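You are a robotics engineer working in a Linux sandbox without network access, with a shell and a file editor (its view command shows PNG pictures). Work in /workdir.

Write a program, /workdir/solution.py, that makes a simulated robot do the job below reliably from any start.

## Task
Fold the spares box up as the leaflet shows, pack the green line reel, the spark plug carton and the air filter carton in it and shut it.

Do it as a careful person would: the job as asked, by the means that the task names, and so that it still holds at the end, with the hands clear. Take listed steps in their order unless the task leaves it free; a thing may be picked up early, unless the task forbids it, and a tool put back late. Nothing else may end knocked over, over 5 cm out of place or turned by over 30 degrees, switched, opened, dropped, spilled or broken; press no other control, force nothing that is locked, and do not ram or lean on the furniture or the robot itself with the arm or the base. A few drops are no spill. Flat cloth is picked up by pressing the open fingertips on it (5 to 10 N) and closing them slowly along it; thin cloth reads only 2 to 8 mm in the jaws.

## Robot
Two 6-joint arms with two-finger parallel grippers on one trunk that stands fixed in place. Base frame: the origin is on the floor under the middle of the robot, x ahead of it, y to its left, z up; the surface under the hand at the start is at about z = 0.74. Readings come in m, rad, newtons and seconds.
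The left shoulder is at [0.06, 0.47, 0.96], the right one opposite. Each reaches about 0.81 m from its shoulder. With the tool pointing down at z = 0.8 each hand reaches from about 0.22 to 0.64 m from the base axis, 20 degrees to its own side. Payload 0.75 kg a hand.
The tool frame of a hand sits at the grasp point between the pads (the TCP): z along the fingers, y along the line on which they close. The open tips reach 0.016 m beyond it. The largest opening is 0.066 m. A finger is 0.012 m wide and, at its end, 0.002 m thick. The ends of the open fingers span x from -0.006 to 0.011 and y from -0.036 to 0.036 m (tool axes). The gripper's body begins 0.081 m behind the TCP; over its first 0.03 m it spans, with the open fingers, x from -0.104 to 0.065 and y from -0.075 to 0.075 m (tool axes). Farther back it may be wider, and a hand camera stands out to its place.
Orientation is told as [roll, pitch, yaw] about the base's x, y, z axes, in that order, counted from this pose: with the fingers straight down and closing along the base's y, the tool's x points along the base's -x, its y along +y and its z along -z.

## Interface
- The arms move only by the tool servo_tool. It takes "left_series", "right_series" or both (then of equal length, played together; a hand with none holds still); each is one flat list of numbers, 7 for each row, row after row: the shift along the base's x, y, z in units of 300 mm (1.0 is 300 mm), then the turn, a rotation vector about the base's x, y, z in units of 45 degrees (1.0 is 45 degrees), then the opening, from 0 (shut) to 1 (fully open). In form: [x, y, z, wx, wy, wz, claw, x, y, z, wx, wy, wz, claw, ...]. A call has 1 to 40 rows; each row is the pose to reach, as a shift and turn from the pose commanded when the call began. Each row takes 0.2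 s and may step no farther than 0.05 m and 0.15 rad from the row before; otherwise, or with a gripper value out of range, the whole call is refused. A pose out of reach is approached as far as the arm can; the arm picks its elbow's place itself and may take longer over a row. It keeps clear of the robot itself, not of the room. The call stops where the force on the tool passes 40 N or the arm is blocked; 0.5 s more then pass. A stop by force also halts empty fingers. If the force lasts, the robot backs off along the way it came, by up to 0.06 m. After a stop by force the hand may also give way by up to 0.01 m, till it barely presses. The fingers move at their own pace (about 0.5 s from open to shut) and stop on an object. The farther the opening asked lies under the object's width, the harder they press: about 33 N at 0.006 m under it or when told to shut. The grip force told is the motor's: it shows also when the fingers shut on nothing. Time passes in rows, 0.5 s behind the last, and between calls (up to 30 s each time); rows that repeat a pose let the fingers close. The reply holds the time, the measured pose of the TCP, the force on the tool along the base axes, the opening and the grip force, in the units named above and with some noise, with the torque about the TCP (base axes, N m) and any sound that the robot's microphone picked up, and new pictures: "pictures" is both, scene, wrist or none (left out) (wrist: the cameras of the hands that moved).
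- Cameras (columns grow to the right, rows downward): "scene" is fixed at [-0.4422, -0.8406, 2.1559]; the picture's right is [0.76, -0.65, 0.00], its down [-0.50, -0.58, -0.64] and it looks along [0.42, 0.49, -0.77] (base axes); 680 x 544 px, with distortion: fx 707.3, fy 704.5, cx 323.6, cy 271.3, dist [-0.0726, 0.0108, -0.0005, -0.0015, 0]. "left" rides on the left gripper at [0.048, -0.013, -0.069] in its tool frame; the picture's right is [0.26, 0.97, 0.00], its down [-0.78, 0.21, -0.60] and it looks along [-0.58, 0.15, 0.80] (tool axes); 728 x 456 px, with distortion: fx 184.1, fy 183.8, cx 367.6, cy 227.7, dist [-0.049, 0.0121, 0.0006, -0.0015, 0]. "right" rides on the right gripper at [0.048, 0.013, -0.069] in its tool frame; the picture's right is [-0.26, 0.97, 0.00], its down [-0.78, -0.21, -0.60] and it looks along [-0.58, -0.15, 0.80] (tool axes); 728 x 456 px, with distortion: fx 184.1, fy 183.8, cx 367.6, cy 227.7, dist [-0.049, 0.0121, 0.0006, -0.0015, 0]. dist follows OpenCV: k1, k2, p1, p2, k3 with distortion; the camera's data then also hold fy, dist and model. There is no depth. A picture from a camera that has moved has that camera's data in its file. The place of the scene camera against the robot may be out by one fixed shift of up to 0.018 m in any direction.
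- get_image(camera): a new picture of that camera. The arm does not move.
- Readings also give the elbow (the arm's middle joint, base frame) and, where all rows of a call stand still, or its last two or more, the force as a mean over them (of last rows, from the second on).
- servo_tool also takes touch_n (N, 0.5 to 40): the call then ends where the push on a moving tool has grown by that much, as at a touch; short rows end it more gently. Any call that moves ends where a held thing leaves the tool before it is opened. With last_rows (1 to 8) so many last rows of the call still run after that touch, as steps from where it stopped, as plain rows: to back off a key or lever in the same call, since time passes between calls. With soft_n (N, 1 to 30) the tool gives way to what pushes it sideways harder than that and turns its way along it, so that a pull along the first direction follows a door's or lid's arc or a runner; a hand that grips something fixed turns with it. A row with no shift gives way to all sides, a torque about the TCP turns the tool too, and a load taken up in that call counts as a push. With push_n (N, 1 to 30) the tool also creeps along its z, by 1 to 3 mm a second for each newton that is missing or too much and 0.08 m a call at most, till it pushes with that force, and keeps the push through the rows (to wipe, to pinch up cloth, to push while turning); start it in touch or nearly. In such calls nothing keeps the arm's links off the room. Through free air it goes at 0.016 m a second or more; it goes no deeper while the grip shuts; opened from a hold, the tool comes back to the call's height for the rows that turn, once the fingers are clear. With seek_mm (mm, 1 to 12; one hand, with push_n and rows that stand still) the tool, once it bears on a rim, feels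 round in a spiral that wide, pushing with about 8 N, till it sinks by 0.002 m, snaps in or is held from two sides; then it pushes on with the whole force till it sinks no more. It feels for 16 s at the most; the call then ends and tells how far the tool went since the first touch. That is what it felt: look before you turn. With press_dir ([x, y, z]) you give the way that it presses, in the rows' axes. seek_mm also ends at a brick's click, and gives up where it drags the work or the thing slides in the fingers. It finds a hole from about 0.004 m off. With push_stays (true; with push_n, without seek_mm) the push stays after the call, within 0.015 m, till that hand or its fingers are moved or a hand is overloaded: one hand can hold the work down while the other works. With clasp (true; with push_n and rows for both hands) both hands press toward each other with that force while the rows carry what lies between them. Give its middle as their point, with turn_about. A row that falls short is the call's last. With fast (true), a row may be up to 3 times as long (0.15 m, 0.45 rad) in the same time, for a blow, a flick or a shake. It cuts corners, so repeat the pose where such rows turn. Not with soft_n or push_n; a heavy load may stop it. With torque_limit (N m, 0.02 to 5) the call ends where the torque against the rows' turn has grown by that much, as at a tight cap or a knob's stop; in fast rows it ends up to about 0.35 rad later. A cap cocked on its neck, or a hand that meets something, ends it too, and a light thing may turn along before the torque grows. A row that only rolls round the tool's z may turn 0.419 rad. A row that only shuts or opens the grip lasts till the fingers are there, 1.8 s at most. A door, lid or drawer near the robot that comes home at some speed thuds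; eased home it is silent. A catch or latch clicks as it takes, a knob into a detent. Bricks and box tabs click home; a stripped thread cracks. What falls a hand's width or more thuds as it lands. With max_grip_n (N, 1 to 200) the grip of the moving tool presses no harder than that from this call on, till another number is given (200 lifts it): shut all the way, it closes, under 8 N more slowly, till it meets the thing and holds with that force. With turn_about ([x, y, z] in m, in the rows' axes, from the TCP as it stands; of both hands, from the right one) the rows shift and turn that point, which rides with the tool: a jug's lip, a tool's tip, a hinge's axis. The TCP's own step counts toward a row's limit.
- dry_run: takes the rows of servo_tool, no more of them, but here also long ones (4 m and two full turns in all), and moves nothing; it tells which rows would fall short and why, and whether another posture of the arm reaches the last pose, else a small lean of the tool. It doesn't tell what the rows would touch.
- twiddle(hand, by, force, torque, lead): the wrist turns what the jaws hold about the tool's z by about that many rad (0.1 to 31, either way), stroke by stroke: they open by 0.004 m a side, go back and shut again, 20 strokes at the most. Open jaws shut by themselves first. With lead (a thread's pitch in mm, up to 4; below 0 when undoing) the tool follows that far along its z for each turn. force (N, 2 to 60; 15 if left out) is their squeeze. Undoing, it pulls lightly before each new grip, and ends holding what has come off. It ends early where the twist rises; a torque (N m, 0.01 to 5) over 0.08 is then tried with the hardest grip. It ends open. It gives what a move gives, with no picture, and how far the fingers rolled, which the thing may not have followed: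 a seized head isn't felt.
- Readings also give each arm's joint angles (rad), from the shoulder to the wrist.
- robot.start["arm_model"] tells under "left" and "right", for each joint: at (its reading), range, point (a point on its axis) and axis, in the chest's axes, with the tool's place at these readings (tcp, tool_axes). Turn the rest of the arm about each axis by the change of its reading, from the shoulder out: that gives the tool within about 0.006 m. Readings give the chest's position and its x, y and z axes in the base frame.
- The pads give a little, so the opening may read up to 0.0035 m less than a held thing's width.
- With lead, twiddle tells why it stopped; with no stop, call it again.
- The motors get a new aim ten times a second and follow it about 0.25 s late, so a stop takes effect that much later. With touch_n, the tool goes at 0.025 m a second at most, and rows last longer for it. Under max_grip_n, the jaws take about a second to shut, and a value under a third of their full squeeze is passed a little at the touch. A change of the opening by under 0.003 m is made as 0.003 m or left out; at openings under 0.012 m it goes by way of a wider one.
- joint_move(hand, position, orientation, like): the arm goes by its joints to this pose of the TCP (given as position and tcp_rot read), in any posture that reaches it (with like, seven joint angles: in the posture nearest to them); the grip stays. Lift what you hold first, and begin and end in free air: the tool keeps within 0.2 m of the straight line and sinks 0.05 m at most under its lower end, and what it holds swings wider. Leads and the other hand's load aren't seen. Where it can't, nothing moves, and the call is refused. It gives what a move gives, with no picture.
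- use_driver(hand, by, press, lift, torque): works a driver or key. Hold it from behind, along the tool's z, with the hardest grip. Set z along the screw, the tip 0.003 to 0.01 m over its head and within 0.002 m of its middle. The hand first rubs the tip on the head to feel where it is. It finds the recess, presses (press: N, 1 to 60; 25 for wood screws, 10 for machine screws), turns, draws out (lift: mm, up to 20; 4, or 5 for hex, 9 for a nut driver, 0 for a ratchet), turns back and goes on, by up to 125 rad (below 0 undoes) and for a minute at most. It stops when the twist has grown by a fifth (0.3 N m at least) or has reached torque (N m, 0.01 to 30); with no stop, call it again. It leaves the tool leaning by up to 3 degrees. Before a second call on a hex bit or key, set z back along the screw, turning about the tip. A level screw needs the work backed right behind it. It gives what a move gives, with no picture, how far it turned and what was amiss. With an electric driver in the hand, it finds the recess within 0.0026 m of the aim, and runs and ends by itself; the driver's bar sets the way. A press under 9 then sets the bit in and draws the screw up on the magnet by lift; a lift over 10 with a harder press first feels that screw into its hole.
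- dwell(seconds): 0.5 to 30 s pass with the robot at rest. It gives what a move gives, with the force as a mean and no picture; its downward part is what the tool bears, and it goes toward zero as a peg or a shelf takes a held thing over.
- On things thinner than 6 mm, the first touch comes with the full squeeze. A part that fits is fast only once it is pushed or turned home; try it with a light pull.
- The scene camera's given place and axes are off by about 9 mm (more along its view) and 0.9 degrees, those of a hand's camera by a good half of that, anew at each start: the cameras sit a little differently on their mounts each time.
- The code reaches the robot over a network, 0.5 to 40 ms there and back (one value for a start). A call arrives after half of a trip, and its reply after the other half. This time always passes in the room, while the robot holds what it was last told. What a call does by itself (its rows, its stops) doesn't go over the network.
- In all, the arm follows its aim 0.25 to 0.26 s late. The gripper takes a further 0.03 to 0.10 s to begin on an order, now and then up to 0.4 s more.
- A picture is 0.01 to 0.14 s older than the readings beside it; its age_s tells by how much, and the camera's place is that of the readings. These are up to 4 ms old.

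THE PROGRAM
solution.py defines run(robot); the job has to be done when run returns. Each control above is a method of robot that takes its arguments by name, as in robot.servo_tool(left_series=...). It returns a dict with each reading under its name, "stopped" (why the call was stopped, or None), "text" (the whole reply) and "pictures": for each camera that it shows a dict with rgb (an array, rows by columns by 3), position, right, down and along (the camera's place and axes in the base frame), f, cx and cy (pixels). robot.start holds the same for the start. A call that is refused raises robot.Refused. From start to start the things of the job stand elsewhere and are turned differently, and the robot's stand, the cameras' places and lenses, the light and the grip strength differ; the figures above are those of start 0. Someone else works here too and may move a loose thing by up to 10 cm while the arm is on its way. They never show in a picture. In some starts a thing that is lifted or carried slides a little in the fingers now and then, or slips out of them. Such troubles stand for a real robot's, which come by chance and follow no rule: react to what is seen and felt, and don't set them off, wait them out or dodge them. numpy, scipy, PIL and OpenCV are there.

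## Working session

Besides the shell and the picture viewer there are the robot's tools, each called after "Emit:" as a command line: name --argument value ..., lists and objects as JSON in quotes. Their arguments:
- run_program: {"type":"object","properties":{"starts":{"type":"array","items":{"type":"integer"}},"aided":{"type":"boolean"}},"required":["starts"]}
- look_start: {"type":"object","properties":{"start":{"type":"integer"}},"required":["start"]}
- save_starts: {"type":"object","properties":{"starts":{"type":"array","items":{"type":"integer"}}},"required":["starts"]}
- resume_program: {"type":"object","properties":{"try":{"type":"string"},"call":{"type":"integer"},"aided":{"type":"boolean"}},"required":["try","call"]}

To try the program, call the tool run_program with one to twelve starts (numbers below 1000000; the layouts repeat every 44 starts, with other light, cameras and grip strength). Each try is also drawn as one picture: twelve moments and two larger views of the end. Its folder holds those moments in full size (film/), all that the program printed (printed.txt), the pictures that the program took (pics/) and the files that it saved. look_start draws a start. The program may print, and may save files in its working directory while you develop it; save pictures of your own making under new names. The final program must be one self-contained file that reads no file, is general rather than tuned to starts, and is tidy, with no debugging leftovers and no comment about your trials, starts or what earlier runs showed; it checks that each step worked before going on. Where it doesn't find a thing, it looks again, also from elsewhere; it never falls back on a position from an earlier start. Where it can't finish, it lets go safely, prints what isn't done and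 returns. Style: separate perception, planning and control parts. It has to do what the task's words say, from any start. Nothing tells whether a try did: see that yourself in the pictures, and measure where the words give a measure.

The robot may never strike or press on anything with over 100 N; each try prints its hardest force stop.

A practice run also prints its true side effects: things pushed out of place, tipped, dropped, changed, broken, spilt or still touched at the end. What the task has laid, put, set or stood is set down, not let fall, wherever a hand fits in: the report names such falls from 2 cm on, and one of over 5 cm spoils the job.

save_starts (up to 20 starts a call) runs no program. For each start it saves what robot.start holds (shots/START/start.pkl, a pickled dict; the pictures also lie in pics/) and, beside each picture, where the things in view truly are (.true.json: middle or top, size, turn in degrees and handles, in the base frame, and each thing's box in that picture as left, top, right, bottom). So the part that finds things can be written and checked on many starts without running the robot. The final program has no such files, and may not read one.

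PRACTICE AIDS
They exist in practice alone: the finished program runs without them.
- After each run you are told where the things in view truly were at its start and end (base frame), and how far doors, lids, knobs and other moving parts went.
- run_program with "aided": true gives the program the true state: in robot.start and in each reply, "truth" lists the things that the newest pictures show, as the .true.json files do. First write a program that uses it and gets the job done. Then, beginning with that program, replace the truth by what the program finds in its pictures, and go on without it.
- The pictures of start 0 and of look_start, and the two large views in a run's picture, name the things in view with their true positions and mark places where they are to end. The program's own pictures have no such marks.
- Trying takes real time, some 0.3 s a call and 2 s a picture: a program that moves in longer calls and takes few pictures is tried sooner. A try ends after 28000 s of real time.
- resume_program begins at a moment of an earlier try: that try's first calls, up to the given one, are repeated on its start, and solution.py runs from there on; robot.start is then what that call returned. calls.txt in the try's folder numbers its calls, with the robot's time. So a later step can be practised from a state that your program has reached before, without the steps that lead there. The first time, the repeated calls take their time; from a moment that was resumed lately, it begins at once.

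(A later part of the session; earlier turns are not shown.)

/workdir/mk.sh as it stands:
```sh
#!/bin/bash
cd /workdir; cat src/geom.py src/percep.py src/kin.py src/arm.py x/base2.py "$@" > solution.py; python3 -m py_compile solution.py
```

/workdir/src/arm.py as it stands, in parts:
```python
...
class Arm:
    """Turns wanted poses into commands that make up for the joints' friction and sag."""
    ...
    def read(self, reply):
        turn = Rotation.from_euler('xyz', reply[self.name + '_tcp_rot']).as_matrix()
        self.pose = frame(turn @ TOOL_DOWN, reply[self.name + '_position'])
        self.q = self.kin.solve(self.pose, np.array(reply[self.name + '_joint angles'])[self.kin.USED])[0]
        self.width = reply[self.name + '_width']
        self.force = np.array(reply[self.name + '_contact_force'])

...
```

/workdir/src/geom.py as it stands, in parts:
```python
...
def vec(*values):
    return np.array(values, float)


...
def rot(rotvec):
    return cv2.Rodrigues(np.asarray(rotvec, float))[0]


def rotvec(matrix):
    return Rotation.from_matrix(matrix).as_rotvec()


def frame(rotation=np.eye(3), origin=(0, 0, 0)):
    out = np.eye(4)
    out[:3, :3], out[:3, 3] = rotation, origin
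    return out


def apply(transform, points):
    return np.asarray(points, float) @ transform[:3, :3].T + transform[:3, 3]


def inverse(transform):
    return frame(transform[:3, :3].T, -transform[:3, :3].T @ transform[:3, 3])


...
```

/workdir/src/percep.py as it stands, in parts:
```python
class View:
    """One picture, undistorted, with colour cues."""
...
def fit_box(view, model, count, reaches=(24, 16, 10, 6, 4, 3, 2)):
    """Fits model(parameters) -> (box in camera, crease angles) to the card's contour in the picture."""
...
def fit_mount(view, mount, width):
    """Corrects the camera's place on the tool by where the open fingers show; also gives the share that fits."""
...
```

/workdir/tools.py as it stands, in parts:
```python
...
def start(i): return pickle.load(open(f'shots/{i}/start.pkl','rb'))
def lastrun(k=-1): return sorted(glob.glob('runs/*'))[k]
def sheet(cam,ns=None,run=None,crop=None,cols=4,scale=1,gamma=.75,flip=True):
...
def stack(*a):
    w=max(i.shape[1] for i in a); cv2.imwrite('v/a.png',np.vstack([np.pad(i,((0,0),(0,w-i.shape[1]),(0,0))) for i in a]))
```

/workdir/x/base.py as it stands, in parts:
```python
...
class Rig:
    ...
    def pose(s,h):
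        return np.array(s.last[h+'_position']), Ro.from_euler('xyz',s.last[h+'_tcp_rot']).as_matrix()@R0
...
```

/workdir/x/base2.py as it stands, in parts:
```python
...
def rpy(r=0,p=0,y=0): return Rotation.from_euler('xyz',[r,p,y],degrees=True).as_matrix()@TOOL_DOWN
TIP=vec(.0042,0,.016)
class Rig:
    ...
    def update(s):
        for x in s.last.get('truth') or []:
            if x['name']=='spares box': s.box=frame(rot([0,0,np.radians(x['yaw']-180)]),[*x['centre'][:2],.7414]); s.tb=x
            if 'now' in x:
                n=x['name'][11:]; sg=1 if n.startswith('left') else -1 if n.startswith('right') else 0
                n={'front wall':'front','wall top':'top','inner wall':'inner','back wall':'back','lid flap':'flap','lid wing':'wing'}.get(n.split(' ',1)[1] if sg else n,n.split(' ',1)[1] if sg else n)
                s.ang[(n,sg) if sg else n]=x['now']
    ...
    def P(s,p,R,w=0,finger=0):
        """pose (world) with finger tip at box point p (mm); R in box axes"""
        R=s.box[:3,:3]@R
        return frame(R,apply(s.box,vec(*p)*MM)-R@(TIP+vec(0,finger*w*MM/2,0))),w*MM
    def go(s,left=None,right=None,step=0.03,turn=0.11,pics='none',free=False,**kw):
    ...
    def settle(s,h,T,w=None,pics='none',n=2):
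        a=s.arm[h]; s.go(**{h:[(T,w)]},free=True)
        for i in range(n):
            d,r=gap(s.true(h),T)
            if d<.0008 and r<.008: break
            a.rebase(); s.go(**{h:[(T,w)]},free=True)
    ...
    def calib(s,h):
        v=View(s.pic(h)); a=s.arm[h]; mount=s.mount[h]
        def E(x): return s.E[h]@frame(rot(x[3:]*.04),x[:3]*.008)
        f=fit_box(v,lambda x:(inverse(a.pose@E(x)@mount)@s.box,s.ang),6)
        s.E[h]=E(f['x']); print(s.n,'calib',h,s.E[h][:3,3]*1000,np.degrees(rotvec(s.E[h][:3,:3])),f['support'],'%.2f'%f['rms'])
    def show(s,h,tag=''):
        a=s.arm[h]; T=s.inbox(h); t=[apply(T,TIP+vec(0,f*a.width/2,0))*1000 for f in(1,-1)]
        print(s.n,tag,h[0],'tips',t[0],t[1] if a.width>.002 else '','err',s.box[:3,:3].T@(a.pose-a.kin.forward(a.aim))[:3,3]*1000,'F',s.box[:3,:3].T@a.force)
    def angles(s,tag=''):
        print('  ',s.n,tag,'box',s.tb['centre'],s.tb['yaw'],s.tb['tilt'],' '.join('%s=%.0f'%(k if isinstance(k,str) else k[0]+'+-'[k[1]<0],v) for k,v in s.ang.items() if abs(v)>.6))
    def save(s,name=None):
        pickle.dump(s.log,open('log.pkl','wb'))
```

Emit:
run_program --starts '[8]' --aided true

```text
start 8: the program ran to its end; ended at 25 s after 26 calls; force stops 0; side effects: none; picture: runs/013_start8/film.png
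truly, at the start (base frame, m): spares box middle [0.425, -0.163, 0.741], turned -169.0 degrees; green line reel middle [0.348, 0.196, 0.749], turned -109.0 degrees; spares box inside top [0.425, -0.165, 0.743], turned -169.0 degrees; spark plug carton middle [0.446, 0.175, 0.749], turned -116.0 degrees; air filter carton middle [0.539, 0.202, 0.748], turned -74.0 degrees; spares box inner wall middle [0.397, -0.02, 0.741], turned to 0.0 degrees (shut 90.0, open 0.0); spares box right side middle [0.323, -0.183, 0.741], turned to 0.0 degrees (shut 90.0, open 0.0); spares box right front ear middle [0.304, -0.088, 0.741], turned to -0.0 degrees (shut 90.0, open 0.0); spares box wall top middle [0.402, -0.045, 0.741], turned to -0.0 degrees (shut 90.0, open 0.0); spares box front wall middle [0.407, -0.071, 0.741], turned to -0.0 degrees (shut 90.0, open 0.0); spares box right back ear middle [0.341, -0.275, 0.741], turned to 0.0 degrees (shut 90.0, open 0.0); spares box left front ear middle [0.509, -0.048, 0.741], turned to -0.0 degrees (shut 90.0, open 0.0); spares box back wall middle [0.443, -0.256, 0.741], turned to -0.0 degrees (shut 90.0, open 0.0); spares box left side middle [0.527, -0.143, 0.741], turned to 0.0 degrees (shut 90.0, open 0.0); spares box right lid wing middle [0.369, -0.364, 0.741], turned to 0.0 degrees (shut 90.0, open 0.0); spares box left back ear middle [0.545, -0.235, 0.741], turned to 0.0 degrees (shut 90.0, open 0.0)
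truly, at the end (base frame, m): spares box middle [0.427, -0.165, 0.742], turned -168.0 degrees; green line reel middle [0.348, 0.196, 0.749], turned -109.0 degrees; spares box inside top [0.427, -0.167, 0.743], turned -168.0 degrees; spark plug carton middle [0.446, 0.175, 0.749], turned -116.0 degrees; air filter carton middle [0.539, 0.202, 0.748], turned -74.0 degrees; spares box right side middle [0.325, -0.187, 0.742], turned to 0.9 degrees (shut 90.0, open 0.0); spares box right front ear middle [0.305, -0.092, 0.742], turned to 0.1 degrees (shut 90.0, open 0.0); spares box right back ear middle [0.344, -0.278, 0.742], turned to 0.1 degrees (shut 90.0, open 0.0); spares box front wall middle [0.407, -0.073, 0.742], turned to 0.1 degrees (shut 90.0, open 0.0); spares box back wall middle [0.446, -0.257, 0.742], turned to -0.0 degrees (shut 90.0, open 0.0); spares box wall top middle [0.402, -0.047, 0.742], turned to -0.0 degrees (shut 90.0, open 0.0); spares box inner wall middle [0.396, -0.022, 0.742], turned to -0.0 degrees (shut 90.0, open 0.0); spares box right lid wing middle [0.373, -0.366, 0.742], turned to 0.0 degrees (shut 90.0, open 0.0); spares box left side middle [0.528, -0.143, 0.742], turned to 0.1 degrees (shut 90.0, open 0.0); spares box lid middle [0.465, -0.344, 0.742], turned to 0.0 degrees (shut 90.0, open 0.0); spares box left front ear middle [0.508, -0.049, 0.742], turned to 0.1 degrees (shut 90.0, open 0.0)
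truly, parts that move: spares box inner wall turns from 90 (shut) to 0 (open) degrees: 0 at the start, 0 to 0 on the way, -0 at the end; spares box right side turns from 90 (shut) to 0 (open) degrees: 0 at the start, 0 to 2.9 on the way, 0.9 at the end; spares box right front ear turns from 90 (shut) to 0 (open) degrees: -0 at the start, -0 to 0.1 on the way, 0.1 at the end; spares box wall top turns from 90 (shut) to 0 (open) degrees: -0 at the start, -0 to -0 on the way, -0 at the end; spares box front wall turns from 90 (shut) to 0 (open) degrees: -0 at the start, -0 to 0.1 on the way, 0.1 at the end; spares box right back ear turns from 90 (shut) to 0 (open) degrees: 0 at the start, 0 to 0.1 on the way, 0.1 at the end; spares box left front ear turns from 90 (shut) to 0 (open) degrees: -0 at the start, -0 to 0.1 on the way, 0.1 at the end; spares box back wall turns from 90 (shut) to 0 (open) degrees: -0 at the start, -0 to -0 on the way, -0 at the end
4 calib right [-2.3 -0.4 -1. ] [ 1.2  0.3 -0.7] 139 0.35
8 calib right [-3.5  0.6 -0.5] [ 1.3 -0.2 -1.1] 126 0.35
11  r tips [-134.2    0.4   11.5] [-68.6   0.4  18.3] err [-0.2  0.3 -0.5] F [ 0.2  0.5 -2.3]
12 down r tips [-133.4    0.6   -0.4] [-67.8   0.6   6.6] err [0.6 0.6 5.7] F [-7.  -5.8 16.9]
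13 push r tips [-133.     0.8   -0.4] [-67.4   1.8   5.6] err [-7.9  1.4  5.2] F [-15.4  -8.5  26.2]
   13  box [0.425, -0.163, 0.741] -169.0 0 
14 tilt-4 r tips [-132.9    1.    -0.1] [-67.2   2.1   4. ] err [-5.   1.6  9.2] F [-15.3  -9.6  28.7]
   14  box [0.425, -0.163, 0.741] -169.0 0 
15 tilt-2 r tips [-130.7    2.8    0. ] [-69.7   3.3   2.2] err [0.4 3.2 7.2] F [-8.9 -5.  16.8]
   15  box [0.429, -0.162, 0.741] -169.0 0 
16 tilt0 r tips [-127.1    3.5    1.7] [-69.9   3.7   2.4] err [3.4 3.7 7.1] F [-6.5 -3.  15.7]
   16  box [0.429, -0.162, 0.741] -169.0 0 
17 tilt3 r tips [-125.7    4.     4.6] [-70.    4.2   2.9] err [5.4 4.2 7.4] F [-4.  -2.5 13.1]
   17  box [0.429, -0.162, 0.741] -169.0 0 side-=3
18 tilt8 r tips [-121.7    4.8    9.9] [-70.6   5.1   3.7] err [5.4 4.9 8.3] F [-2.9 -1.9 12.2]
   18  box [0.429, -0.162, 0.741] -169.0 0 side-=1
19 tilt14 r tips [-116.1    5.2   14.9] [-70.8   5.6   4.6] err [4.2 5.6 9.2] F [-2.7 -0.6 14.1]
   19  box [0.428, -0.162, 0.741] -169.0 0 side-=1
20 tilt20 r tips [-107.3    5.7   18.2] [-71.1   6.1   5.6] err [ 3.5  6.2 10.1] F [-5.  -1.4 16.2]
   20  box [0.427, -0.162, 0.741] -169.0 0 side-=1
21 tilt20 r tips [-98.    5.2  15. ] [-71.3   5.5   5.5] err [ 1.6  6.1 10.1] F [-6.  -1.  17.5]
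   21  box [0.425, -0.162, 0.741] -169.0 0 side-=1
22 tilt20 r tips [-88.8   5.7  11.9] [-71.7   5.9   5.6] err [ 0.2  5.9 10.3] F [-8.7 -2.1 20.5]
   22  box [0.424, -0.163, 0.741] -169.0 0 side-=1
23 tilt20 r tips [-78.5   5.2   8.4] [-71.    5.3   5.7] err [-1.   5.7 10.4] F [-9.3 -3.6 19.4]
   23  box [0.422, -0.163, 0.741] -169.0 0 side-=1
24 tilt20 r tips [-70.4   5.6   5.5]  err [-3.2  5.4 10.5] F [-11.7  -4.5  20.9]
   24  box [0.42, -0.163, 0.741] -168.0 0 side-=1
   25  box [0.429, -0.163, 0.741] -168.0 0 side-=1
   26  box [0.427, -0.165, 0.742] -168.0 0 side-=1
```

```bash
cd /workdir; python3 -c "
from tools import *
stack(sheet('right',[12,13,14,15,16,17,18,19],crop=(200,180,520,400),scale=1.5))"
```

```text
(no output)
```

View /workdir/v/a.png

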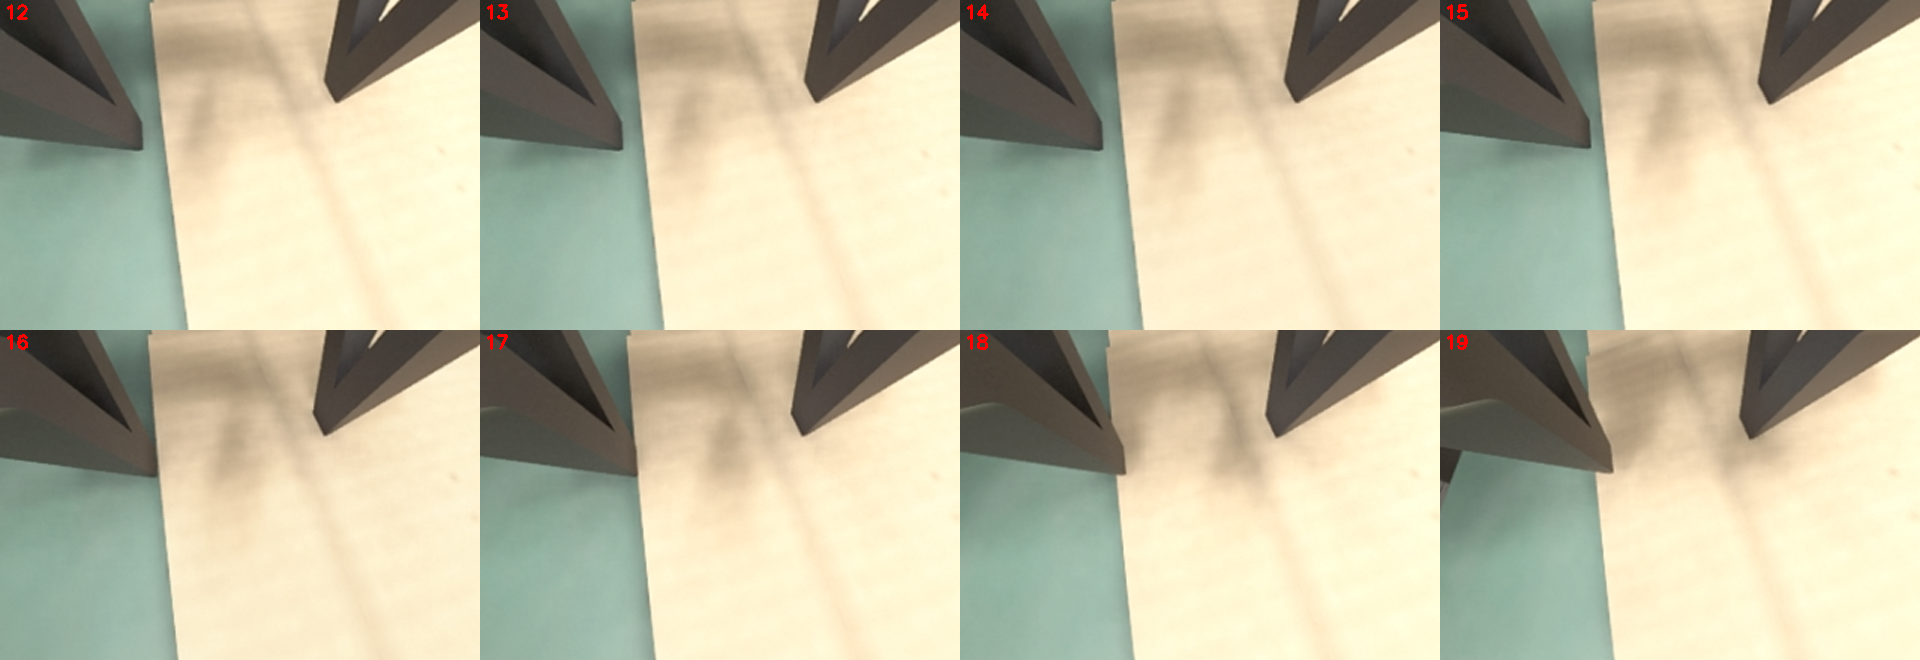

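```bash
cd /workdir; cat > x/e4.py <<'E'
def run(robot):
    g=Rig(robot); h='right'
    g.go(left=[(frame(rpy(),(.3,.3,1.0)),None)],right=[g.P((-100,0,70),rpy(0,0,90),64)],free=True)
    g.calib(h)
    R=lambda t: rot([0,np.radians(t),0])@rpy(0,0,90)
    g.settle(h,*g.P((-130,0,8),R(-5),66,1)); g.calib(h); g.settle(h,*g.P((-130,0,8),R(-5),66,1)); g.show(h)
    g.go(right=[g.P((-130,0,-2.5),R(-5),66,1)],step=.004,pics='wrist'); g.show(h,'down')
    b=g.box
    for t,w in ((-4,62.5),(-3,59),(-2,55.5),(-1,52)):
        g.box=b
        g.go(right=[g.P((-97+w/2,0,-2.5+w*np.sin(np.radians(-t))*(t<-2.5)+2.7*(t>-2.5)),R(t),w,-1)]*2,pics='wrist'); g.show(h,'tilt%d'%t); g.angles(); print(g.last['right_grasp_force'],g.last['right_width'])
    for t,w in ((3,52),(8,49),(14,49),(20,46),(25,43),(25,35),(25,25),(25,12),(25,0)):
        g.box=b
        g.go(right=[g.P((-71,0,0),R(t),w,-1)]*2,pics='wrist'); g.show(h,'tilt%d'%t); g.angles(); print(g.last['right_grasp_force'],g.last['right_width'])
    g.go(right=[g.P((-71,0,0),R(25),62,-1)]*2,pics='both'); g.angles()
    g.go(right=[g.P((-71,0,70),R(25),62,-1)],pics='both'); g.angles()
    g.save()
E
./mk.sh x/e4.py
```

```text
(no output)
```

Emit:
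run_program --starts '[8]' --aided true

```text
start 8: the program ran to its end; ended at 24 s after 25 calls; force stops 0; side effects: none; picture: runs/014_start8/film.png
truly, at the start (base frame, m): spares box middle [0.425, -0.163, 0.741], turned -169.0 degrees; green line reel middle [0.348, 0.196, 0.749], turned -109.0 degrees; spares box inside top [0.425, -0.165, 0.743], turned -169.0 degrees; spark plug carton middle [0.446, 0.175, 0.749], turned -116.0 degrees; air filter carton middle [0.539, 0.202, 0.748], turned -74.0 degrees; spares box inner wall middle [0.397, -0.02, 0.741], turned to 0.0 degrees (shut 90.0, open 0.0); spares box right side middle [0.323, -0.183, 0.741], turned to 0.0 degrees (shut 90.0, open 0.0); spares box right front ear middle [0.304, -0.088, 0.741], turned to -0.0 degrees (shut 90.0, open 0.0); spares box wall top middle [0.402, -0.045, 0.741], turned to -0.0 degrees (shut 90.0, open 0.0); spares box front wall middle [0.407, -0.071, 0.741], turned to -0.0 degrees (shut 90.0, open 0.0); spares box right back ear middle [0.341, -0.275, 0.741], turned to 0.0 degrees (shut 90.0, open 0.0); spares box left front ear middle [0.509, -0.048, 0.741], turned to -0.0 degrees (shut 90.0, open 0.0); spares box back wall middle [0.443, -0.256, 0.741], turned to -0.0 degrees (shut 90.0, open 0.0); spares box left side middle [0.527, -0.143, 0.741], turned to 0.0 degrees (shut 90.0, open 0.0); spares box right lid wing middle [0.369, -0.364, 0.741], turned to 0.0 degrees (shut 90.0, open 0.0); spares box left back ear middle [0.545, -0.235, 0.741], turned to 0.0 degrees (shut 90.0, open 0.0)
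truly, at the end (base frame, m): spares box middle [0.44, -0.162, 0.742], turned -169.0 degrees; green line reel middle [0.348, 0.196, 0.749], turned -109.0 degrees; spares box inside top [0.44, -0.163, 0.743], turned -169.0 degrees; spark plug carton middle [0.446, 0.175, 0.749], turned -116.0 degrees; air filter carton middle [0.539, 0.202, 0.748], turned -74.0 degrees; spares box right side middle [0.338, -0.182, 0.742], turned to 1.3 degrees (shut 90.0, open 0.0); spares box right front ear middle [0.319, -0.087, 0.742], turned to 0.0 degrees (shut 90.0, open 0.0); spares box right back ear middle [0.356, -0.274, 0.742], turned to 0.0 degrees (shut 90.0, open 0.0); spares box front wall middle [0.421, -0.069, 0.742], turned to 0.0 degrees (shut 90.0, open 0.0); spares box back wall middle [0.458, -0.254, 0.742], turned to 0.0 degrees (shut 90.0, open 0.0); spares box wall top middle [0.416, -0.044, 0.742], turned to 0.0 degrees (shut 90.0, open 0.0); spares box inner wall middle [0.411, -0.019, 0.742], turned to 0.0 degrees (shut 90.0, open 0.0); spares box right lid wing middle [0.384, -0.363, 0.742], turned to 0.0 degrees (shut 90.0, open 0.0); spares box left side middle [0.542, -0.141, 0.742], turned to 0.0 degrees (shut 90.0, open 0.0); spares box lid middle [0.476, -0.341, 0.742], turned to -0.0 degrees (shut 90.0, open 0.0); spares box left front ear middle [0.523, -0.046, 0.742], turned to 0.0 degrees (shut 90.0, open 0.0)
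truly, parts that move: spares box inner wall turns from 90 (shut) to 0 (open) degrees: 0 at the start, 0 to 0 on the way, 0 at the end; spares box right side turns from 90 (shut) to 0 (open) degrees: 0 at the start, 0 to 1.4 on the way, 1.3 at the end; spares box right front ear turns from 90 (shut) to 0 (open) degrees: -0 at the start, -0 to -0 on the way, 0 at the end; spares box wall top turns from 90 (shut) to 0 (open) degrees: -0 at the start, -0 to -0 on the way, 0 at the end; spares box front wall turns from 90 (shut) to 0 (open) degrees: -0 at the start, -0 to -0 on the way, 0 at the end; spares box right back ear turns from 90 (shut) to 0 (open) degrees: 0 at the start, 0 to 0 on the way, 0 at the end; spares box left front ear turns from 90 (shut) to 0 (open) degrees: -0 at the start, -0 to -0 on the way, 0 at the end; spares box back wall turns from 90 (shut) to 0 (open) degrees: -0 at the start, -0 to -0 on the way, 0 at the end
4 calib right [-2.2 -0.2 -1.4] [ 1.1  0.3 -0.5] 136 0.35
8 calib right [-3.8  0.7 -0.4] [ 1.2 -0.1 -1.1] 126 0.32
9  r tips [-129.4    0.2    7.8] [-63.7   0.6  13.8] err [ 0.5  0.4 -0.1] F [ 0.1  0.1 -2.7]
10 down r tips [-127.3    1.7   -0.3] [-61.7   1.4   6.2] err [2.4 1.5 2.6] F [-2.6 -1.   5.8]
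11 tilt-4 r tips [-126.8    1.9   -0.3] [-63.9   1.9   4.3] err [1.5 1.8 2.3] F [-2.9 -2.3  4.5]
   11  box [0.425, -0.163, 0.741] -169.0 0 
0.1 0.0631
12 tilt-3 r tips [-126.9    2.4   -0.1] [-67.7   2.6   3. ] err [0.6 2.2 2.4] F [-4.5 -2.   5.5]
   12  box [0.426, -0.163, 0.742] -169.0 0 
0.5 0.0593
13 tilt-2 r tips [-126.2    2.4    0. ] [-71.1   2.6   2.1] err [0.3 2.1 1.8] F [-4.2 -1.3  3.7]
   13  box [0.427, -0.163, 0.741] -169.0 0 
0.0 0.0551
14 tilt-1 r tips [-126.8    3.2    1.3] [-74.4   3.2   2.2] err [0.3 2.4 2. ] F [-4.1 -1.9  3.6]
   14  box [0.429, -0.163, 0.741] -169.0 0 side-=1
1.1 0.0524
15 tilt3 r tips [-126.2    3.4    5.2] [-74.3   3.6   2.8] err [0.5 2.7 2.7] F [-4.6 -1.6  4.5]
   15  box [0.429, -0.163, 0.741] -169.0 0 side-=1
0.2 0.0519
16 tilt8 r tips [-123.5    4.6   10.2] [-75.6   4.7   3.8] err [-0.5  3.8  3.6] F [-4.7 -2.3  6.9]
   16  box [0.429, -0.163, 0.741] -169.0 0 side-=1
0.0 0.0483
17 tilt14 r tips [-122.2    5.2   15.8] [-75.4   5.5   4.6] err [-0.3  4.5  4.4] F [-5.7 -1.7  8. ]
   17  box [0.429, -0.163, 0.741] -169.0 0 side-=1
0.0 0.0481
18 tilt20 r tips [-116.5    5.7   20.2] [-74.7   5.8   5.5] err [-0.2  5.   5.1] F [-4.7 -0.3  8.7]
   18  box [0.428, -0.163, 0.741] -169.0 0 side-=1
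0.0 0.0443
19 tilt25 r tips [-114.2    5.9   24.7] [-74.3   6.3   6.4] err [-0.9  5.4  6.5] F [-6.  -1.6 12. ]
   19  box [0.428, -0.163, 0.741] -169.0 0 side-=1
0.0 0.0439
20 tilt25 r tips [-105.2    6.3   20.4] [-75.    6.4   6.2] err [-2.4  5.1  5.9] F [-8.8 -2.7 10.9]
   20  box [0.426, -0.164, 0.741] -169.0 0 side-=1
0.0 0.0333
21 tilt25 r tips [-97.8   5.2  16.5] [-76.5   5.4   6.4] err [-2.8  4.9  6.1] F [-8.9 -2.9 11.8]
   21  box [0.427, -0.163, 0.741] -169.0 0 side-=1
0.1 0.0236
22 tilt25 r tips [-86.4   4.6  10.7] [-77.4   4.6   6.5] err [-2.5  4.   6.1] F [-9.3 -3.2 13. ]
   22  box [0.428, -0.163, 0.741] -169.0 0 side-=1
0.1 0.0099
23 tilt25 r tips [-78.7   5.2   6.2]  err [-2.6  4.1  6.2] F [-7.4 -2.4 11.9]
   23  box [0.43, -0.162, 0.741] -168.0 0 side-=1
20.1 0.0
   24  box [0.441, -0.161, 0.741] -169.0 0 side-=1
   25  box [0.44, -0.162, 0.742] -169.0 0 side-=1
```

```bash
cd /workdir; cat > t4.py <<'E'
import sys
from tools import *
for f in('geom','percep','kin','arm'): exec(open(f'src/{f}.py').read())
exec(open('x/base2.py').read())
run=sys.argv[1] if len(sys.argv)>1 and sys.argv[1].startswith('runs') else lastrun()
h='left' if 'left' in sys.argv else 'right'
s0=start(int(run.split('start')[1])); a=Arm(h,s0); v=View(s0['pictures'][h]); mount,q=fit_mount(v,inverse(a.pose)@v.pose,.066)
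g=Rig.__new__(Rig); g.ang={}; E=np.eye(4)
for n,r in pickle.load(open(run+'/log.pkl','rb')):
    g.last=r; g.update()
    if h not in r['pictures'] or h+'_position' not in r: continue
    a.read(r); v=View(r['pictures'][h])
    def EE(x): return E@frame(rot(x[3:]*.04),x[:3]*.008)
    f=fit_box(v,lambda x:(inverse(a.pose@EE(x)@mount)@g.box,g.ang),6)
    if not f: continue
    E=EE(f['x']); T=inverse(g.box)@a.pose@E
    print(n,'tips',*[apply(T,TIP+vec(0,s*a.width/2,0))*1000 for s in(1,-1)],'E',E[:3,3]*1000,np.degrees(rotvec(E[:3,:3])),f['support'],'%.2f'%f['rms'],'sd',np.sqrt(np.diag(f['spread']))[:3]*8)
E
python3 t4.py
```

```text
10 tips [-127.3    1.8   -0. ] [-61.8   1.5   6.5] E [-3.9  0.8 -0.6] [ 1.2 -0.2 -1.1] 121 0.36 sd [1.3 0.2 0.5]
11 tips [-126.9    2.6   -0.3] [-64.    2.5   4.4] E [-4.5  0.9 -0.5] [ 1.3 -0.  -0.9] 113 0.39 sd [1.2 0.2 0.5]
12 tips [-126.8    2.7   -0.6] [-67.6   2.7   2.8] E [-4.   0.8  0. ] [ 1.4  0.  -0.9] 111 0.43 sd [1.3 0.2 0.6]
13 tips [-126.4    1.1    0.2] [-71.4   1.4   2.2] E [-2.5  1.  -0.5] [ 1.2 -0.  -1.2] 116 0.37 sd [1.2 0.2 0.5]
14 tips [-126.5    0.9    1. ] [-74.1   1.1   2.1] E [-1.7  0.4 -0.2] [ 1.3  0.1 -1.3] 113 0.35 sd [1.2 0.2 0.6]
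15 tips [-125.6   -0.1    4.9] [-73.8   0.4   2.5] E [-0.5  0.2 -0. ] [ 1.2  0.2 -1.3] 110 0.35 sd [1.1 0.2 0.6]
16 tips [-122.1   -0.2    9.2] [-74.3  -0.2   2.8] E [ 0.8 -0.8  0.4] [ 1.3  0.6 -1. ] 97 0.33 sd [1.2 0.2 0.7]
17 tips [-120.3   -0.6   15.2] [-73.6  -0.5   3.9] E [ 1.7 -1.4 -0.1] [ 1.   1.2 -0.9] 86 0.25 sd [1.6 0.3 0.9]
18 tips [-115.    -0.5   19.1] [-73.3  -0.7   4.3] E [ 2.1 -1.2  0.3] [ 1.   1.6 -0.6] 82 0.25 sd [1.6 0.3 1. ]
19 tips [-112.1   -0.9   23.7] [-72.3  -1.    5.2] E [ 2.6 -1.8 -0.1] [ 1.   2.1 -0.3] 81 0.24 sd [1.7 0.4 2.6]
20 tips [-103.9   -0.1   19. ] [-73.8  -0.5   4.8] E [ 2.3 -1.2  0.5] [ 1.1  1.9 -0.1] 65 0.23 sd [2.5 0.5 3. ]
21 tips [-96.7   2.   13.2] [-75.3   1.6   3.3] E [-0.9 -1.8  2.1] [1.4 1.5 0.5] 55 0.14 sd [2.6 0.7 3.1]
22 tips [-85.    0.7   8.1] [-76.    0.6   3.9] E [-0.5 -1.7  1.5] [1.3 1.9 0.3] 49 0.26 sd [2.9 0.9 3.3]
23 tips [-77.2   1.1   3.1] [-77.2   1.1   3.1] E [-0.3 -2.2  1.9] [ 1.2  1.8 -0.2] 31 0.36 sd [7.5 2.6 5.3]
24 tips [-134.    -0.5   29.2] [-77.5  -0.2   4.2] E [ 0.6 -1.3  0.9] [1.2 1.9 0.1] 91 0.28 sd [1.7 0.2 2.4]
25 tips [-125.4   -1.8   90.6] [-68.9  -3.8  64.8] E [-0.6 -2.   2.3] [1.4 1.3 0.7] 107 0.51 sd [1.3 0.4 1.2]
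```

```bash
cd /workdir
cat > x/e4.py <<'E'
def run(robot):
    g=Rig(robot); h='right'
    g.go(left=[(frame(rpy(),(.3,.3,1.0)),None)],right=[g.P((-100,0,70),rpy(0,0,90),64)],free=True)
    g.calib(h)
    R=lambda t: rot([0,np.radians(t),0])@rpy(0,0,90)
    g.settle(h,*g.P((-132,0,8),R(-5),66,1)); g.calib(h); g.settle(h,*g.P((-132,0,8),R(-5),66,1)); g.show(h)
    g.go(right=[g.P((-132,0,-5),R(-5),66,1)],step=.004,pics='wrist'); g.show(h,'down')
    b=g.box
    def st(tag): g.show(h,tag); print('      grip',g.last['right_grasp_force'],g.last['right_width'],'side',g.ang['side',-1],g.tb['centre']); g.box=b
    for t in (-4,-3,-2,-1,0,2,5,10,15,20):
        w=g.arm[h].width*1000
        T,_=g.P((-127+w,0,-5+w*np.sin(np.radians(-t))*(t<-2.5)+2.7*(t>-2.5)),R(t),w,-1)
        g.arm[h].opening=0
        g.go(right=[(T,0)]*2,pics='wrist',max_grip_n=6); st('tilt%d'%t)
    g.go(right=[g.P((-71,0,0),R(25),62,-1)]*2,pics='both'); g.angles()
    g.go(right=[g.P((-71,0,70),R(25),62,-1)],pics='both'); g.angles()
    g.save()
E
./mk.sh x/e4.py
```

```text
(no output)
```

Emit:
run_program --starts '[8]' --aided true

```text
start 8: the program ran to its end; ended at 23 s after 22 calls; force stops 0; side effects: none; picture: runs/015_start8/film.png
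truly, at the start (base frame, m): spares box middle [0.425, -0.163, 0.741], turned -169.0 degrees; green line reel middle [0.348, 0.196, 0.749], turned -109.0 degrees; spares box inside top [0.425, -0.165, 0.743], turned -169.0 degrees; spark plug carton middle [0.446, 0.175, 0.749], turned -116.0 degrees; air filter carton middle [0.539, 0.202, 0.748], turned -74.0 degrees; spares box inner wall middle [0.397, -0.02, 0.741], turned to 0.0 degrees (shut 90.0, open 0.0); spares box right side middle [0.323, -0.183, 0.741], turned to 0.0 degrees (shut 90.0, open 0.0); spares box right front ear middle [0.304, -0.088, 0.741], turned to -0.0 degrees (shut 90.0, open 0.0); spares box wall top middle [0.402, -0.045, 0.741], turned to -0.0 degrees (shut 90.0, open 0.0); spares box front wall middle [0.407, -0.071, 0.741], turned to -0.0 degrees (shut 90.0, open 0.0); spares box right back ear middle [0.341, -0.275, 0.741], turned to 0.0 degrees (shut 90.0, open 0.0); spares box left front ear middle [0.509, -0.048, 0.741], turned to -0.0 degrees (shut 90.0, open 0.0); spares box back wall middle [0.443, -0.256, 0.741], turned to -0.0 degrees (shut 90.0, open 0.0); spares box left side middle [0.527, -0.143, 0.741], turned to 0.0 degrees (shut 90.0, open 0.0); spares box right lid wing middle [0.369, -0.364, 0.741], turned to 0.0 degrees (shut 90.0, open 0.0); spares box left back ear middle [0.545, -0.235, 0.741], turned to 0.0 degrees (shut 90.0, open 0.0)
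truly, at the end (base frame, m): spares box middle [0.427, -0.164, 0.742], turned -168.0 degrees; green line reel middle [0.348, 0.196, 0.749], turned -109.0 degrees; spares box inside top [0.427, -0.165, 0.743], turned -168.0 degrees; spark plug carton middle [0.446, 0.175, 0.749], turned -116.0 degrees; air filter carton middle [0.539, 0.202, 0.748], turned -74.0 degrees; spares box right side middle [0.325, -0.185, 0.743], turned to 2.5 degrees (shut 90.0, open 0.0); spares box right front ear middle [0.305, -0.09, 0.742], turned to 0.0 degrees (shut 90.0, open 0.0); spares box right back ear middle [0.344, -0.276, 0.742], turned to 0.0 degrees (shut 90.0, open 0.0); spares box front wall middle [0.408, -0.071, 0.742], turned to 0.0 degrees (shut 90.0, open 0.0); spares box back wall middle [0.446, -0.256, 0.742], turned to -0.0 degrees (shut 90.0, open 0.0); spares box wall top middle [0.403, -0.046, 0.742], turned to 0.0 degrees (shut 90.0, open 0.0); spares box inner wall middle [0.397, -0.021, 0.742], turned to -0.0 degrees (shut 90.0, open 0.0); spares box right lid wing middle [0.372, -0.365, 0.742], turned to 0.0 degrees (shut 90.0, open 0.0); spares box left side middle [0.529, -0.143, 0.742], turned to 0.0 degrees (shut 90.0, open 0.0); spares box lid middle [0.463, -0.343, 0.742], turned to 0.0 degrees (shut 90.0, open 0.0); spares box left front ear middle [0.509, -0.048, 0.742], turned to -0.0 degrees (shut 90.0, open 0.0)
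truly, parts that move: spares box inner wall turns from 90 (shut) to 0 (open) degrees: 0 at the start, 0 to 0 on the way, -0 at the end; spares box right side turns from 90 (shut) to 0 (open) degrees: 0 at the start, 0 to 18.3 on the way, 2.5 at the end; spares box right front ear turns from 90 (shut) to 0 (open) degrees: -0 at the start, -0 to -0 on the way, 0 at the end; spares box wall top turns from 90 (shut) to 0 (open) degrees: -0 at the start, -0 to -0 on the way, 0 at the end; spares box front wall turns from 90 (shut) to 0 (open) degrees: -0 at the start, -0 to -0 on the way, 0 at the end; spares box right back ear turns from 90 (shut) to 0 (open) degrees: 0 at the start, 0 to 0 on the way, 0 at the end; spares box left front ear turns from 90 (shut) to 0 (open) degrees: -0 at the start, -0 to -0 on the way, -0 at the end; spares box back wall turns from 90 (shut) to 0 (open) degrees: -0 at the start, -0 to -0 on the way, -0 at the end
4 calib right [-2.8 -0.4 -1. ] [ 1.2  0.3 -0.6] 139 0.32
8 calib right [-4.   0.9 -0.6] [ 1.2 -0.1 -1. ] 124 0.35
9  r tips [-131.8   -0.1    7.8] [-66.1  -0.2  13.3] err [ 0.2 -0.1 -0.3] F [-0.3 -0.7 -1.9]
10 down r tips [-129.6    0.9   -0.1] [-63.9   0.7   6. ] err [2.3 0.7 5.1] F [-6.2 -3.7 13.1]
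11 tilt-4 r tips [-129.8    1.3   -0. ] [-69.3   1.7   3.5] err [-5.4  1.6  4.5] F [-12.2  -7.   19.6]
      grip 3.9 0.0606 side 0.0 [0.425, -0.163, 0.741]
12 tilt-3 r tips [-130.1    1.4    0.1] [-73.    2.    2.2] err [-4.7  1.8  4.6] F [-8.6 -5.1 17.9]
      grip 4.1 0.0572 side 0.0 [0.425, -0.163, 0.741]
13 tilt-2 r tips [-126.6    2.8    0.4] [-74.1   3.1   2.3] err [-0.   2.5  4.6] F [-5.9 -2.5 10. ]
      grip 5.9 0.0526 side 0.4 [0.427, -0.163, 0.741]
14 tilt-1 r tips [-126.7    3.     1. ] [-74.1   3.3   2.5] err [2.1 2.6 4.5] F [-4.8 -2.7  9.7]
      grip 6.3 0.0526 side 1.0 [0.427, -0.163, 0.741]
15 tilt0 r tips [-126.4    2.9    1.6] [-73.9   3.2   2.5] err [2.3 2.6 4.4] F [-5.2 -2.7  8.9]
      grip 6.5 0.0526 side 1.7 [0.427, -0.163, 0.741]
16 tilt2 r tips [-126.8    3.7    4.1] [-74.4   4.    2.9] err [1.8 3.3 4.9] F [-5.2 -2.9 11.3]
      grip 5.6 0.0524 side 4.3 [0.427, -0.163, 0.741]
17 tilt5 r tips [-126.6    4.     7.1] [-74.3   4.4   3.4] err [1.9 3.6 5.3] F [-4.8 -2.2  9.3]
      grip 5.1 0.0524 side 7.6 [0.427, -0.163, 0.741]
18 tilt10 r tips [-125.5    4.9   12.5] [-74.1   5.4   4.1] err [2.3 4.7 6.1] F [-6.6 -2.1 11.8]
      grip 5.1 0.0521 side 13.6 [0.427, -0.163, 0.741]
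19 tilt15 r tips [-124.4    5.3   17.7] [-74.1   5.9   5. ] err [2.6 5.  6.9] F [-4.7 -1.4 13.1]
      grip 3.9 0.0519 side 18.3 [0.427, -0.163, 0.741]
20 tilt20 r tips [-105.4    4.5   16.4] [-74.4   4.7   5.9] err [6.2 4.  4.7] F [ 0.1 -0.   4.7]
      grip 0.1 0.0327 side 2.5 [0.422, -0.164, 0.741]
   21  box [0.426, -0.163, 0.741] -169.0 0 side-=2
   22  box [0.427, -0.164, 0.742] -168.0 0 side-=2
```

```bash
cd /workdir
cat > x/e4.py <<'E'
def run(robot):
    g=Rig(robot); h='right'
    g.go(left=[(frame(rpy(),(.3,.3,1.0)),None)],right=[g.P((-100,0,70),rpy(0,0,90),64)],free=True)
    g.calib(h)
    R=lambda t: rot([0,np.radians(t),0])@rpy(0,0,90)
    g.settle(h,*g.P((-132,0,8),R(-5),66,1)); g.calib(h); g.settle(h,*g.P((-132,0,8),R(-5),66,1)); g.show(h)
    g.go(right=[g.P((-132,0,-7),R(-5),66,1)],step=.004,pics='wrist'); g.show(h,'down')
    b=g.box
    def st(tag): g.show(h,tag); print('      grip',g.last['right_grasp_force'],g.last['right_width'],'side',g.ang['side',-1],g.tb['centre']); g.box=b
    for t in (-3.5,-2.5,-1.5):
        w=g.arm[h].width*1000
        T,_=g.P((-127+w,0,-7+w*np.sin(np.radians(-t))*(t<-2.5)+2.7*(t>=-2.5)),R(t),w,-1)
        g.arm[h].opening=0
        g.go(right=[(T,0)]*2,pics='wrist',max_grip_n=10); st('tilt%d'%t)
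    w=g.arm[h].width*1000
    g.go(right=[(g.P((-127+w,0,-4),R(t),w-t/20,-1)[0],0) for t in (4,10,16,22,28,34,40,46,52)],turn=.2,pics='both'); st('up')
    g.go(right=[g.P((-127+w,0,0),R(52),62,-1)]*2,pics='both'); g.angles()
    g.go(right=[g.P((-60,0,70),R(35),62,-1),g.P((-60,0,90),R(0),62,-1)],pics='both'); g.angles()
    g.save()
E
./mk.sh x/e4.py
```

```text
(no output)
```

Emit:
run_program --starts '[8]' --aided true

```text
start 8: the program ran to its end; ended at 20 s after 16 calls; force stops 0; side effects: none; picture: runs/016_start8/film.png
truly, at the start (base frame, m): spares box middle [0.425, -0.163, 0.741], turned -169.0 degrees; green line reel middle [0.348, 0.196, 0.749], turned -109.0 degrees; spares box inside top [0.425, -0.165, 0.743], turned -169.0 degrees; spark plug carton middle [0.446, 0.175, 0.749], turned -116.0 degrees; air filter carton middle [0.539, 0.202, 0.748], turned -74.0 degrees; spares box inner wall middle [0.397, -0.02, 0.741], turned to 0.0 degrees (shut 90.0, open 0.0); spares box right side middle [0.323, -0.183, 0.741], turned to 0.0 degrees (shut 90.0, open 0.0); spares box right front ear middle [0.304, -0.088, 0.741], turned to -0.0 degrees (shut 90.0, open 0.0); spares box wall top middle [0.402, -0.045, 0.741], turned to -0.0 degrees (shut 90.0, open 0.0); spares box front wall middle [0.407, -0.071, 0.741], turned to -0.0 degrees (shut 90.0, open 0.0); spares box right back ear middle [0.341, -0.275, 0.741], turned to 0.0 degrees (shut 90.0, open 0.0); spares box left front ear middle [0.509, -0.048, 0.741], turned to -0.0 degrees (shut 90.0, open 0.0); spares box back wall middle [0.443, -0.256, 0.741], turned to -0.0 degrees (shut 90.0, open 0.0); spares box left side middle [0.527, -0.143, 0.741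], turned to 0.0 degrees (shut 90.0, open 0.0); spares box right lid wing middle [0.369, -0.364, 0.741], turned to 0.0 degrees (shut 90.0, open 0.0); spares box left back ear middle [0.545, -0.235, 0.741], turned to 0.0 degrees (shut 90.0, open 0.0)
truly, at the end (base frame, m): spares box middle [0.445, -0.162, 0.742], turned -168.0 degrees; green line reel middle [0.348, 0.196, 0.749], turned -109.0 degrees; spares box inside top [0.445, -0.164, 0.743], turned -168.0 degrees; spark plug carton middle [0.446, 0.175, 0.749], turned -116.0 degrees; air filter carton middle [0.539, 0.202, 0.748], turned -74.0 degrees; spares box right side middle [0.343, -0.184, 0.742], turned to 0.0 degrees (shut 90.0, open 0.0); spares box right front ear middle [0.323, -0.089, 0.742], turned to 0.5 degrees (shut 90.0, open 0.0); spares box right back ear middle [0.363, -0.275, 0.742], turned to 1.3 degrees (shut 90.0, open 0.0); spares box front wall middle [0.425, -0.07, 0.742], turned to -0.2 degrees (shut 90.0, open 0.0); spares box back wall middle [0.464, -0.254, 0.742], turned to 0.0 degrees (shut 90.0, open 0.0); spares box wall top middle [0.419, -0.044, 0.742], turned to 0.0 degrees (shut 90.0, open 0.0); spares box inner wall middle [0.414, -0.02, 0.742], turned to 0.0 degrees (shut 90.0, open 0.0); spares box right lid wing middle [0.392, -0.364, 0.742], turned to 0.0 degrees (shut 90.0, open 0.0); spares box left side middle [0.546, -0.14, 0.742], turned to 0.5 degrees (shut 90.0, open 0.0); spares box lid middle [0.483, -0.341, 0.742], turned to 0.1 degrees (shut 90.0, open 0.0); spares box left front ear middle [0.526, -0.045, 0.742], turned to 0.9 degrees (shut 90.0, open 0.0)
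truly, parts that move: spares box inner wall turns from 90 (shut) to 0 (open) degrees: 0 at the start, 0 to 0 on the way, 0 at the end; spares box right side turns from 90 (shut) to 0 (open) degrees: 0 at the start, 0 to 0.6 on the way, 0 at the end; spares box right front ear turns from 90 (shut) to 0 (open) degrees: -0 at the start, -0 to 0.5 on the way, 0.5 at the end; spares box wall top turns from 90 (shut) to 0 (open) degrees: -0 at the start, -0 to -0 on the way, 0 at the end; spares box front wall turns from 90 (shut) to 0 (open) degrees: -0 at the start, -0.2 to -0 on the way, -0.2 at the end; spares box right back ear turns from 90 (shut) to 0 (open) degrees: 0 at the start, 0 to 1.3 on the way, 1.3 at the end; spares box left front ear turns from 90 (shut) to 0 (open) degrees: -0 at the start, -0 to 0.9 on the way, 0.9 at the end; spares box back wall turns from 90 (shut) to 0 (open) degrees: -0 at the start, -0 to -0 on the way, 0 at the end
4 calib right [-2.1 -0.4 -1.2] [ 1.3  0.3 -0.6] 138 0.34
8 calib right [-3.6  0.9 -0.8] [ 1.2 -0.1 -1. ] 125 0.33
9  r tips [-131.6    0.5    8.5] [-65.9   0.5  14.3] err [0.4 0.5 0.5] F [-0.6 -0.6 -1.5]
10 down r tips [-129.     1.1   -0. ] [-63.4   1.1   6.7] err [2.7 1.  7.4] F [-6.6 -4.5 19.1]
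11 tilt-3 r tips [-128.9    1.9   -0.1] [-73.8   2.5   2.3] err [-7.1  2.3  6.1] F [-13.5  -7.6  25.6]
      grip 7.3 0.0551 side 0.0 [0.425, -0.163, 0.741]
12 tilt-2 r tips [-125.6    2.7    0.2] [-79.1   3.2   2.5] err [-0.9  3.5  6.9] F [-2.1 -0.8 12.8]
      grip 8.1 0.0465 side 0.0 [0.427, -0.162, 0.741]
13 tilt-1 r tips [-126.2    3.3    1.2] [-85.1   3.8   2.9] err [2.  3.6 7. ] F [0.8 1.3 6. ]
      grip 9.2 0.0412 side 0.6 [0.429, -0.162, 0.741]
14 up r tips [-91.2   4.   12. ]  err [ 0.7 -0.6  0.9] F [-5.7 -2.5  4.1]
      grip 17.7 0.0 side 0.0 [0.42, -0.167, 0.741]
   15  box [0.428, -0.163, 0.742] -168.0 0 
   16  box [0.445, -0.162, 0.742] -168.0 0 back ear-=1 front ear+=1
```

```bash
cd /workdir; cat > x/e4.py <<'E'
def run(robot):
    g=Rig(robot); h='right'
    g.go(left=[(frame(rpy(),(.3,.3,1.0)),None)],right=[g.P((-100,0,70),rpy(0,0,90),64)],free=True)
    g.calib(h)
    R=lambda t: rot([0,np.radians(t),0])@rpy(0,0,90)
    g.settle(h,*g.P((-132,0,8),R(-2.5),66,1)); g.calib(h); g.settle(h,*g.P((-132,0,8),R(-2.5),66,1)); g.show(h)
    g.go(right=[g.P((-66,0,-7),R(-2.5),66,-1)],step=.004,pics='wrist'); g.show(h,'down')
    b=g.box
    def st(tag): g.show(h,tag); print('      grip',g.last['right_grasp_force'],g.last['right_width'],'side',g.ang['side',-1],g.tb['centre']); g.box=b
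    g.arm[h].opening=0
    g.go(right=[(g.P((-66,0,-7),R(t),61,-1)[0],0) for t in (-2.5,-2.5,-2,-2,-1.5,-1.5,-1)],pics='wrist',max_grip_n=6); st('shut')
    w=g.arm[h].width*1000
    g.go(right=[(g.P((-127+w,0,-7),R(t),w-t/20,-1)[0],0) for t in (4,10,16,22,28,34,40,45)],turn=.2,pics='both'); st('up')
    g.go(right=[g.P((-127+w,0,0),R(45),62,-1)]*2,pics='both'); g.angles()
    g.go(right=[g.P((-60,0,70),R(35),62,-1),g.P((-60,0,90),R(0),62,-1)],pics='both'); g.angles()
    g.save()
E
./mk.sh x/e4.py
```

```text
(no output)
```

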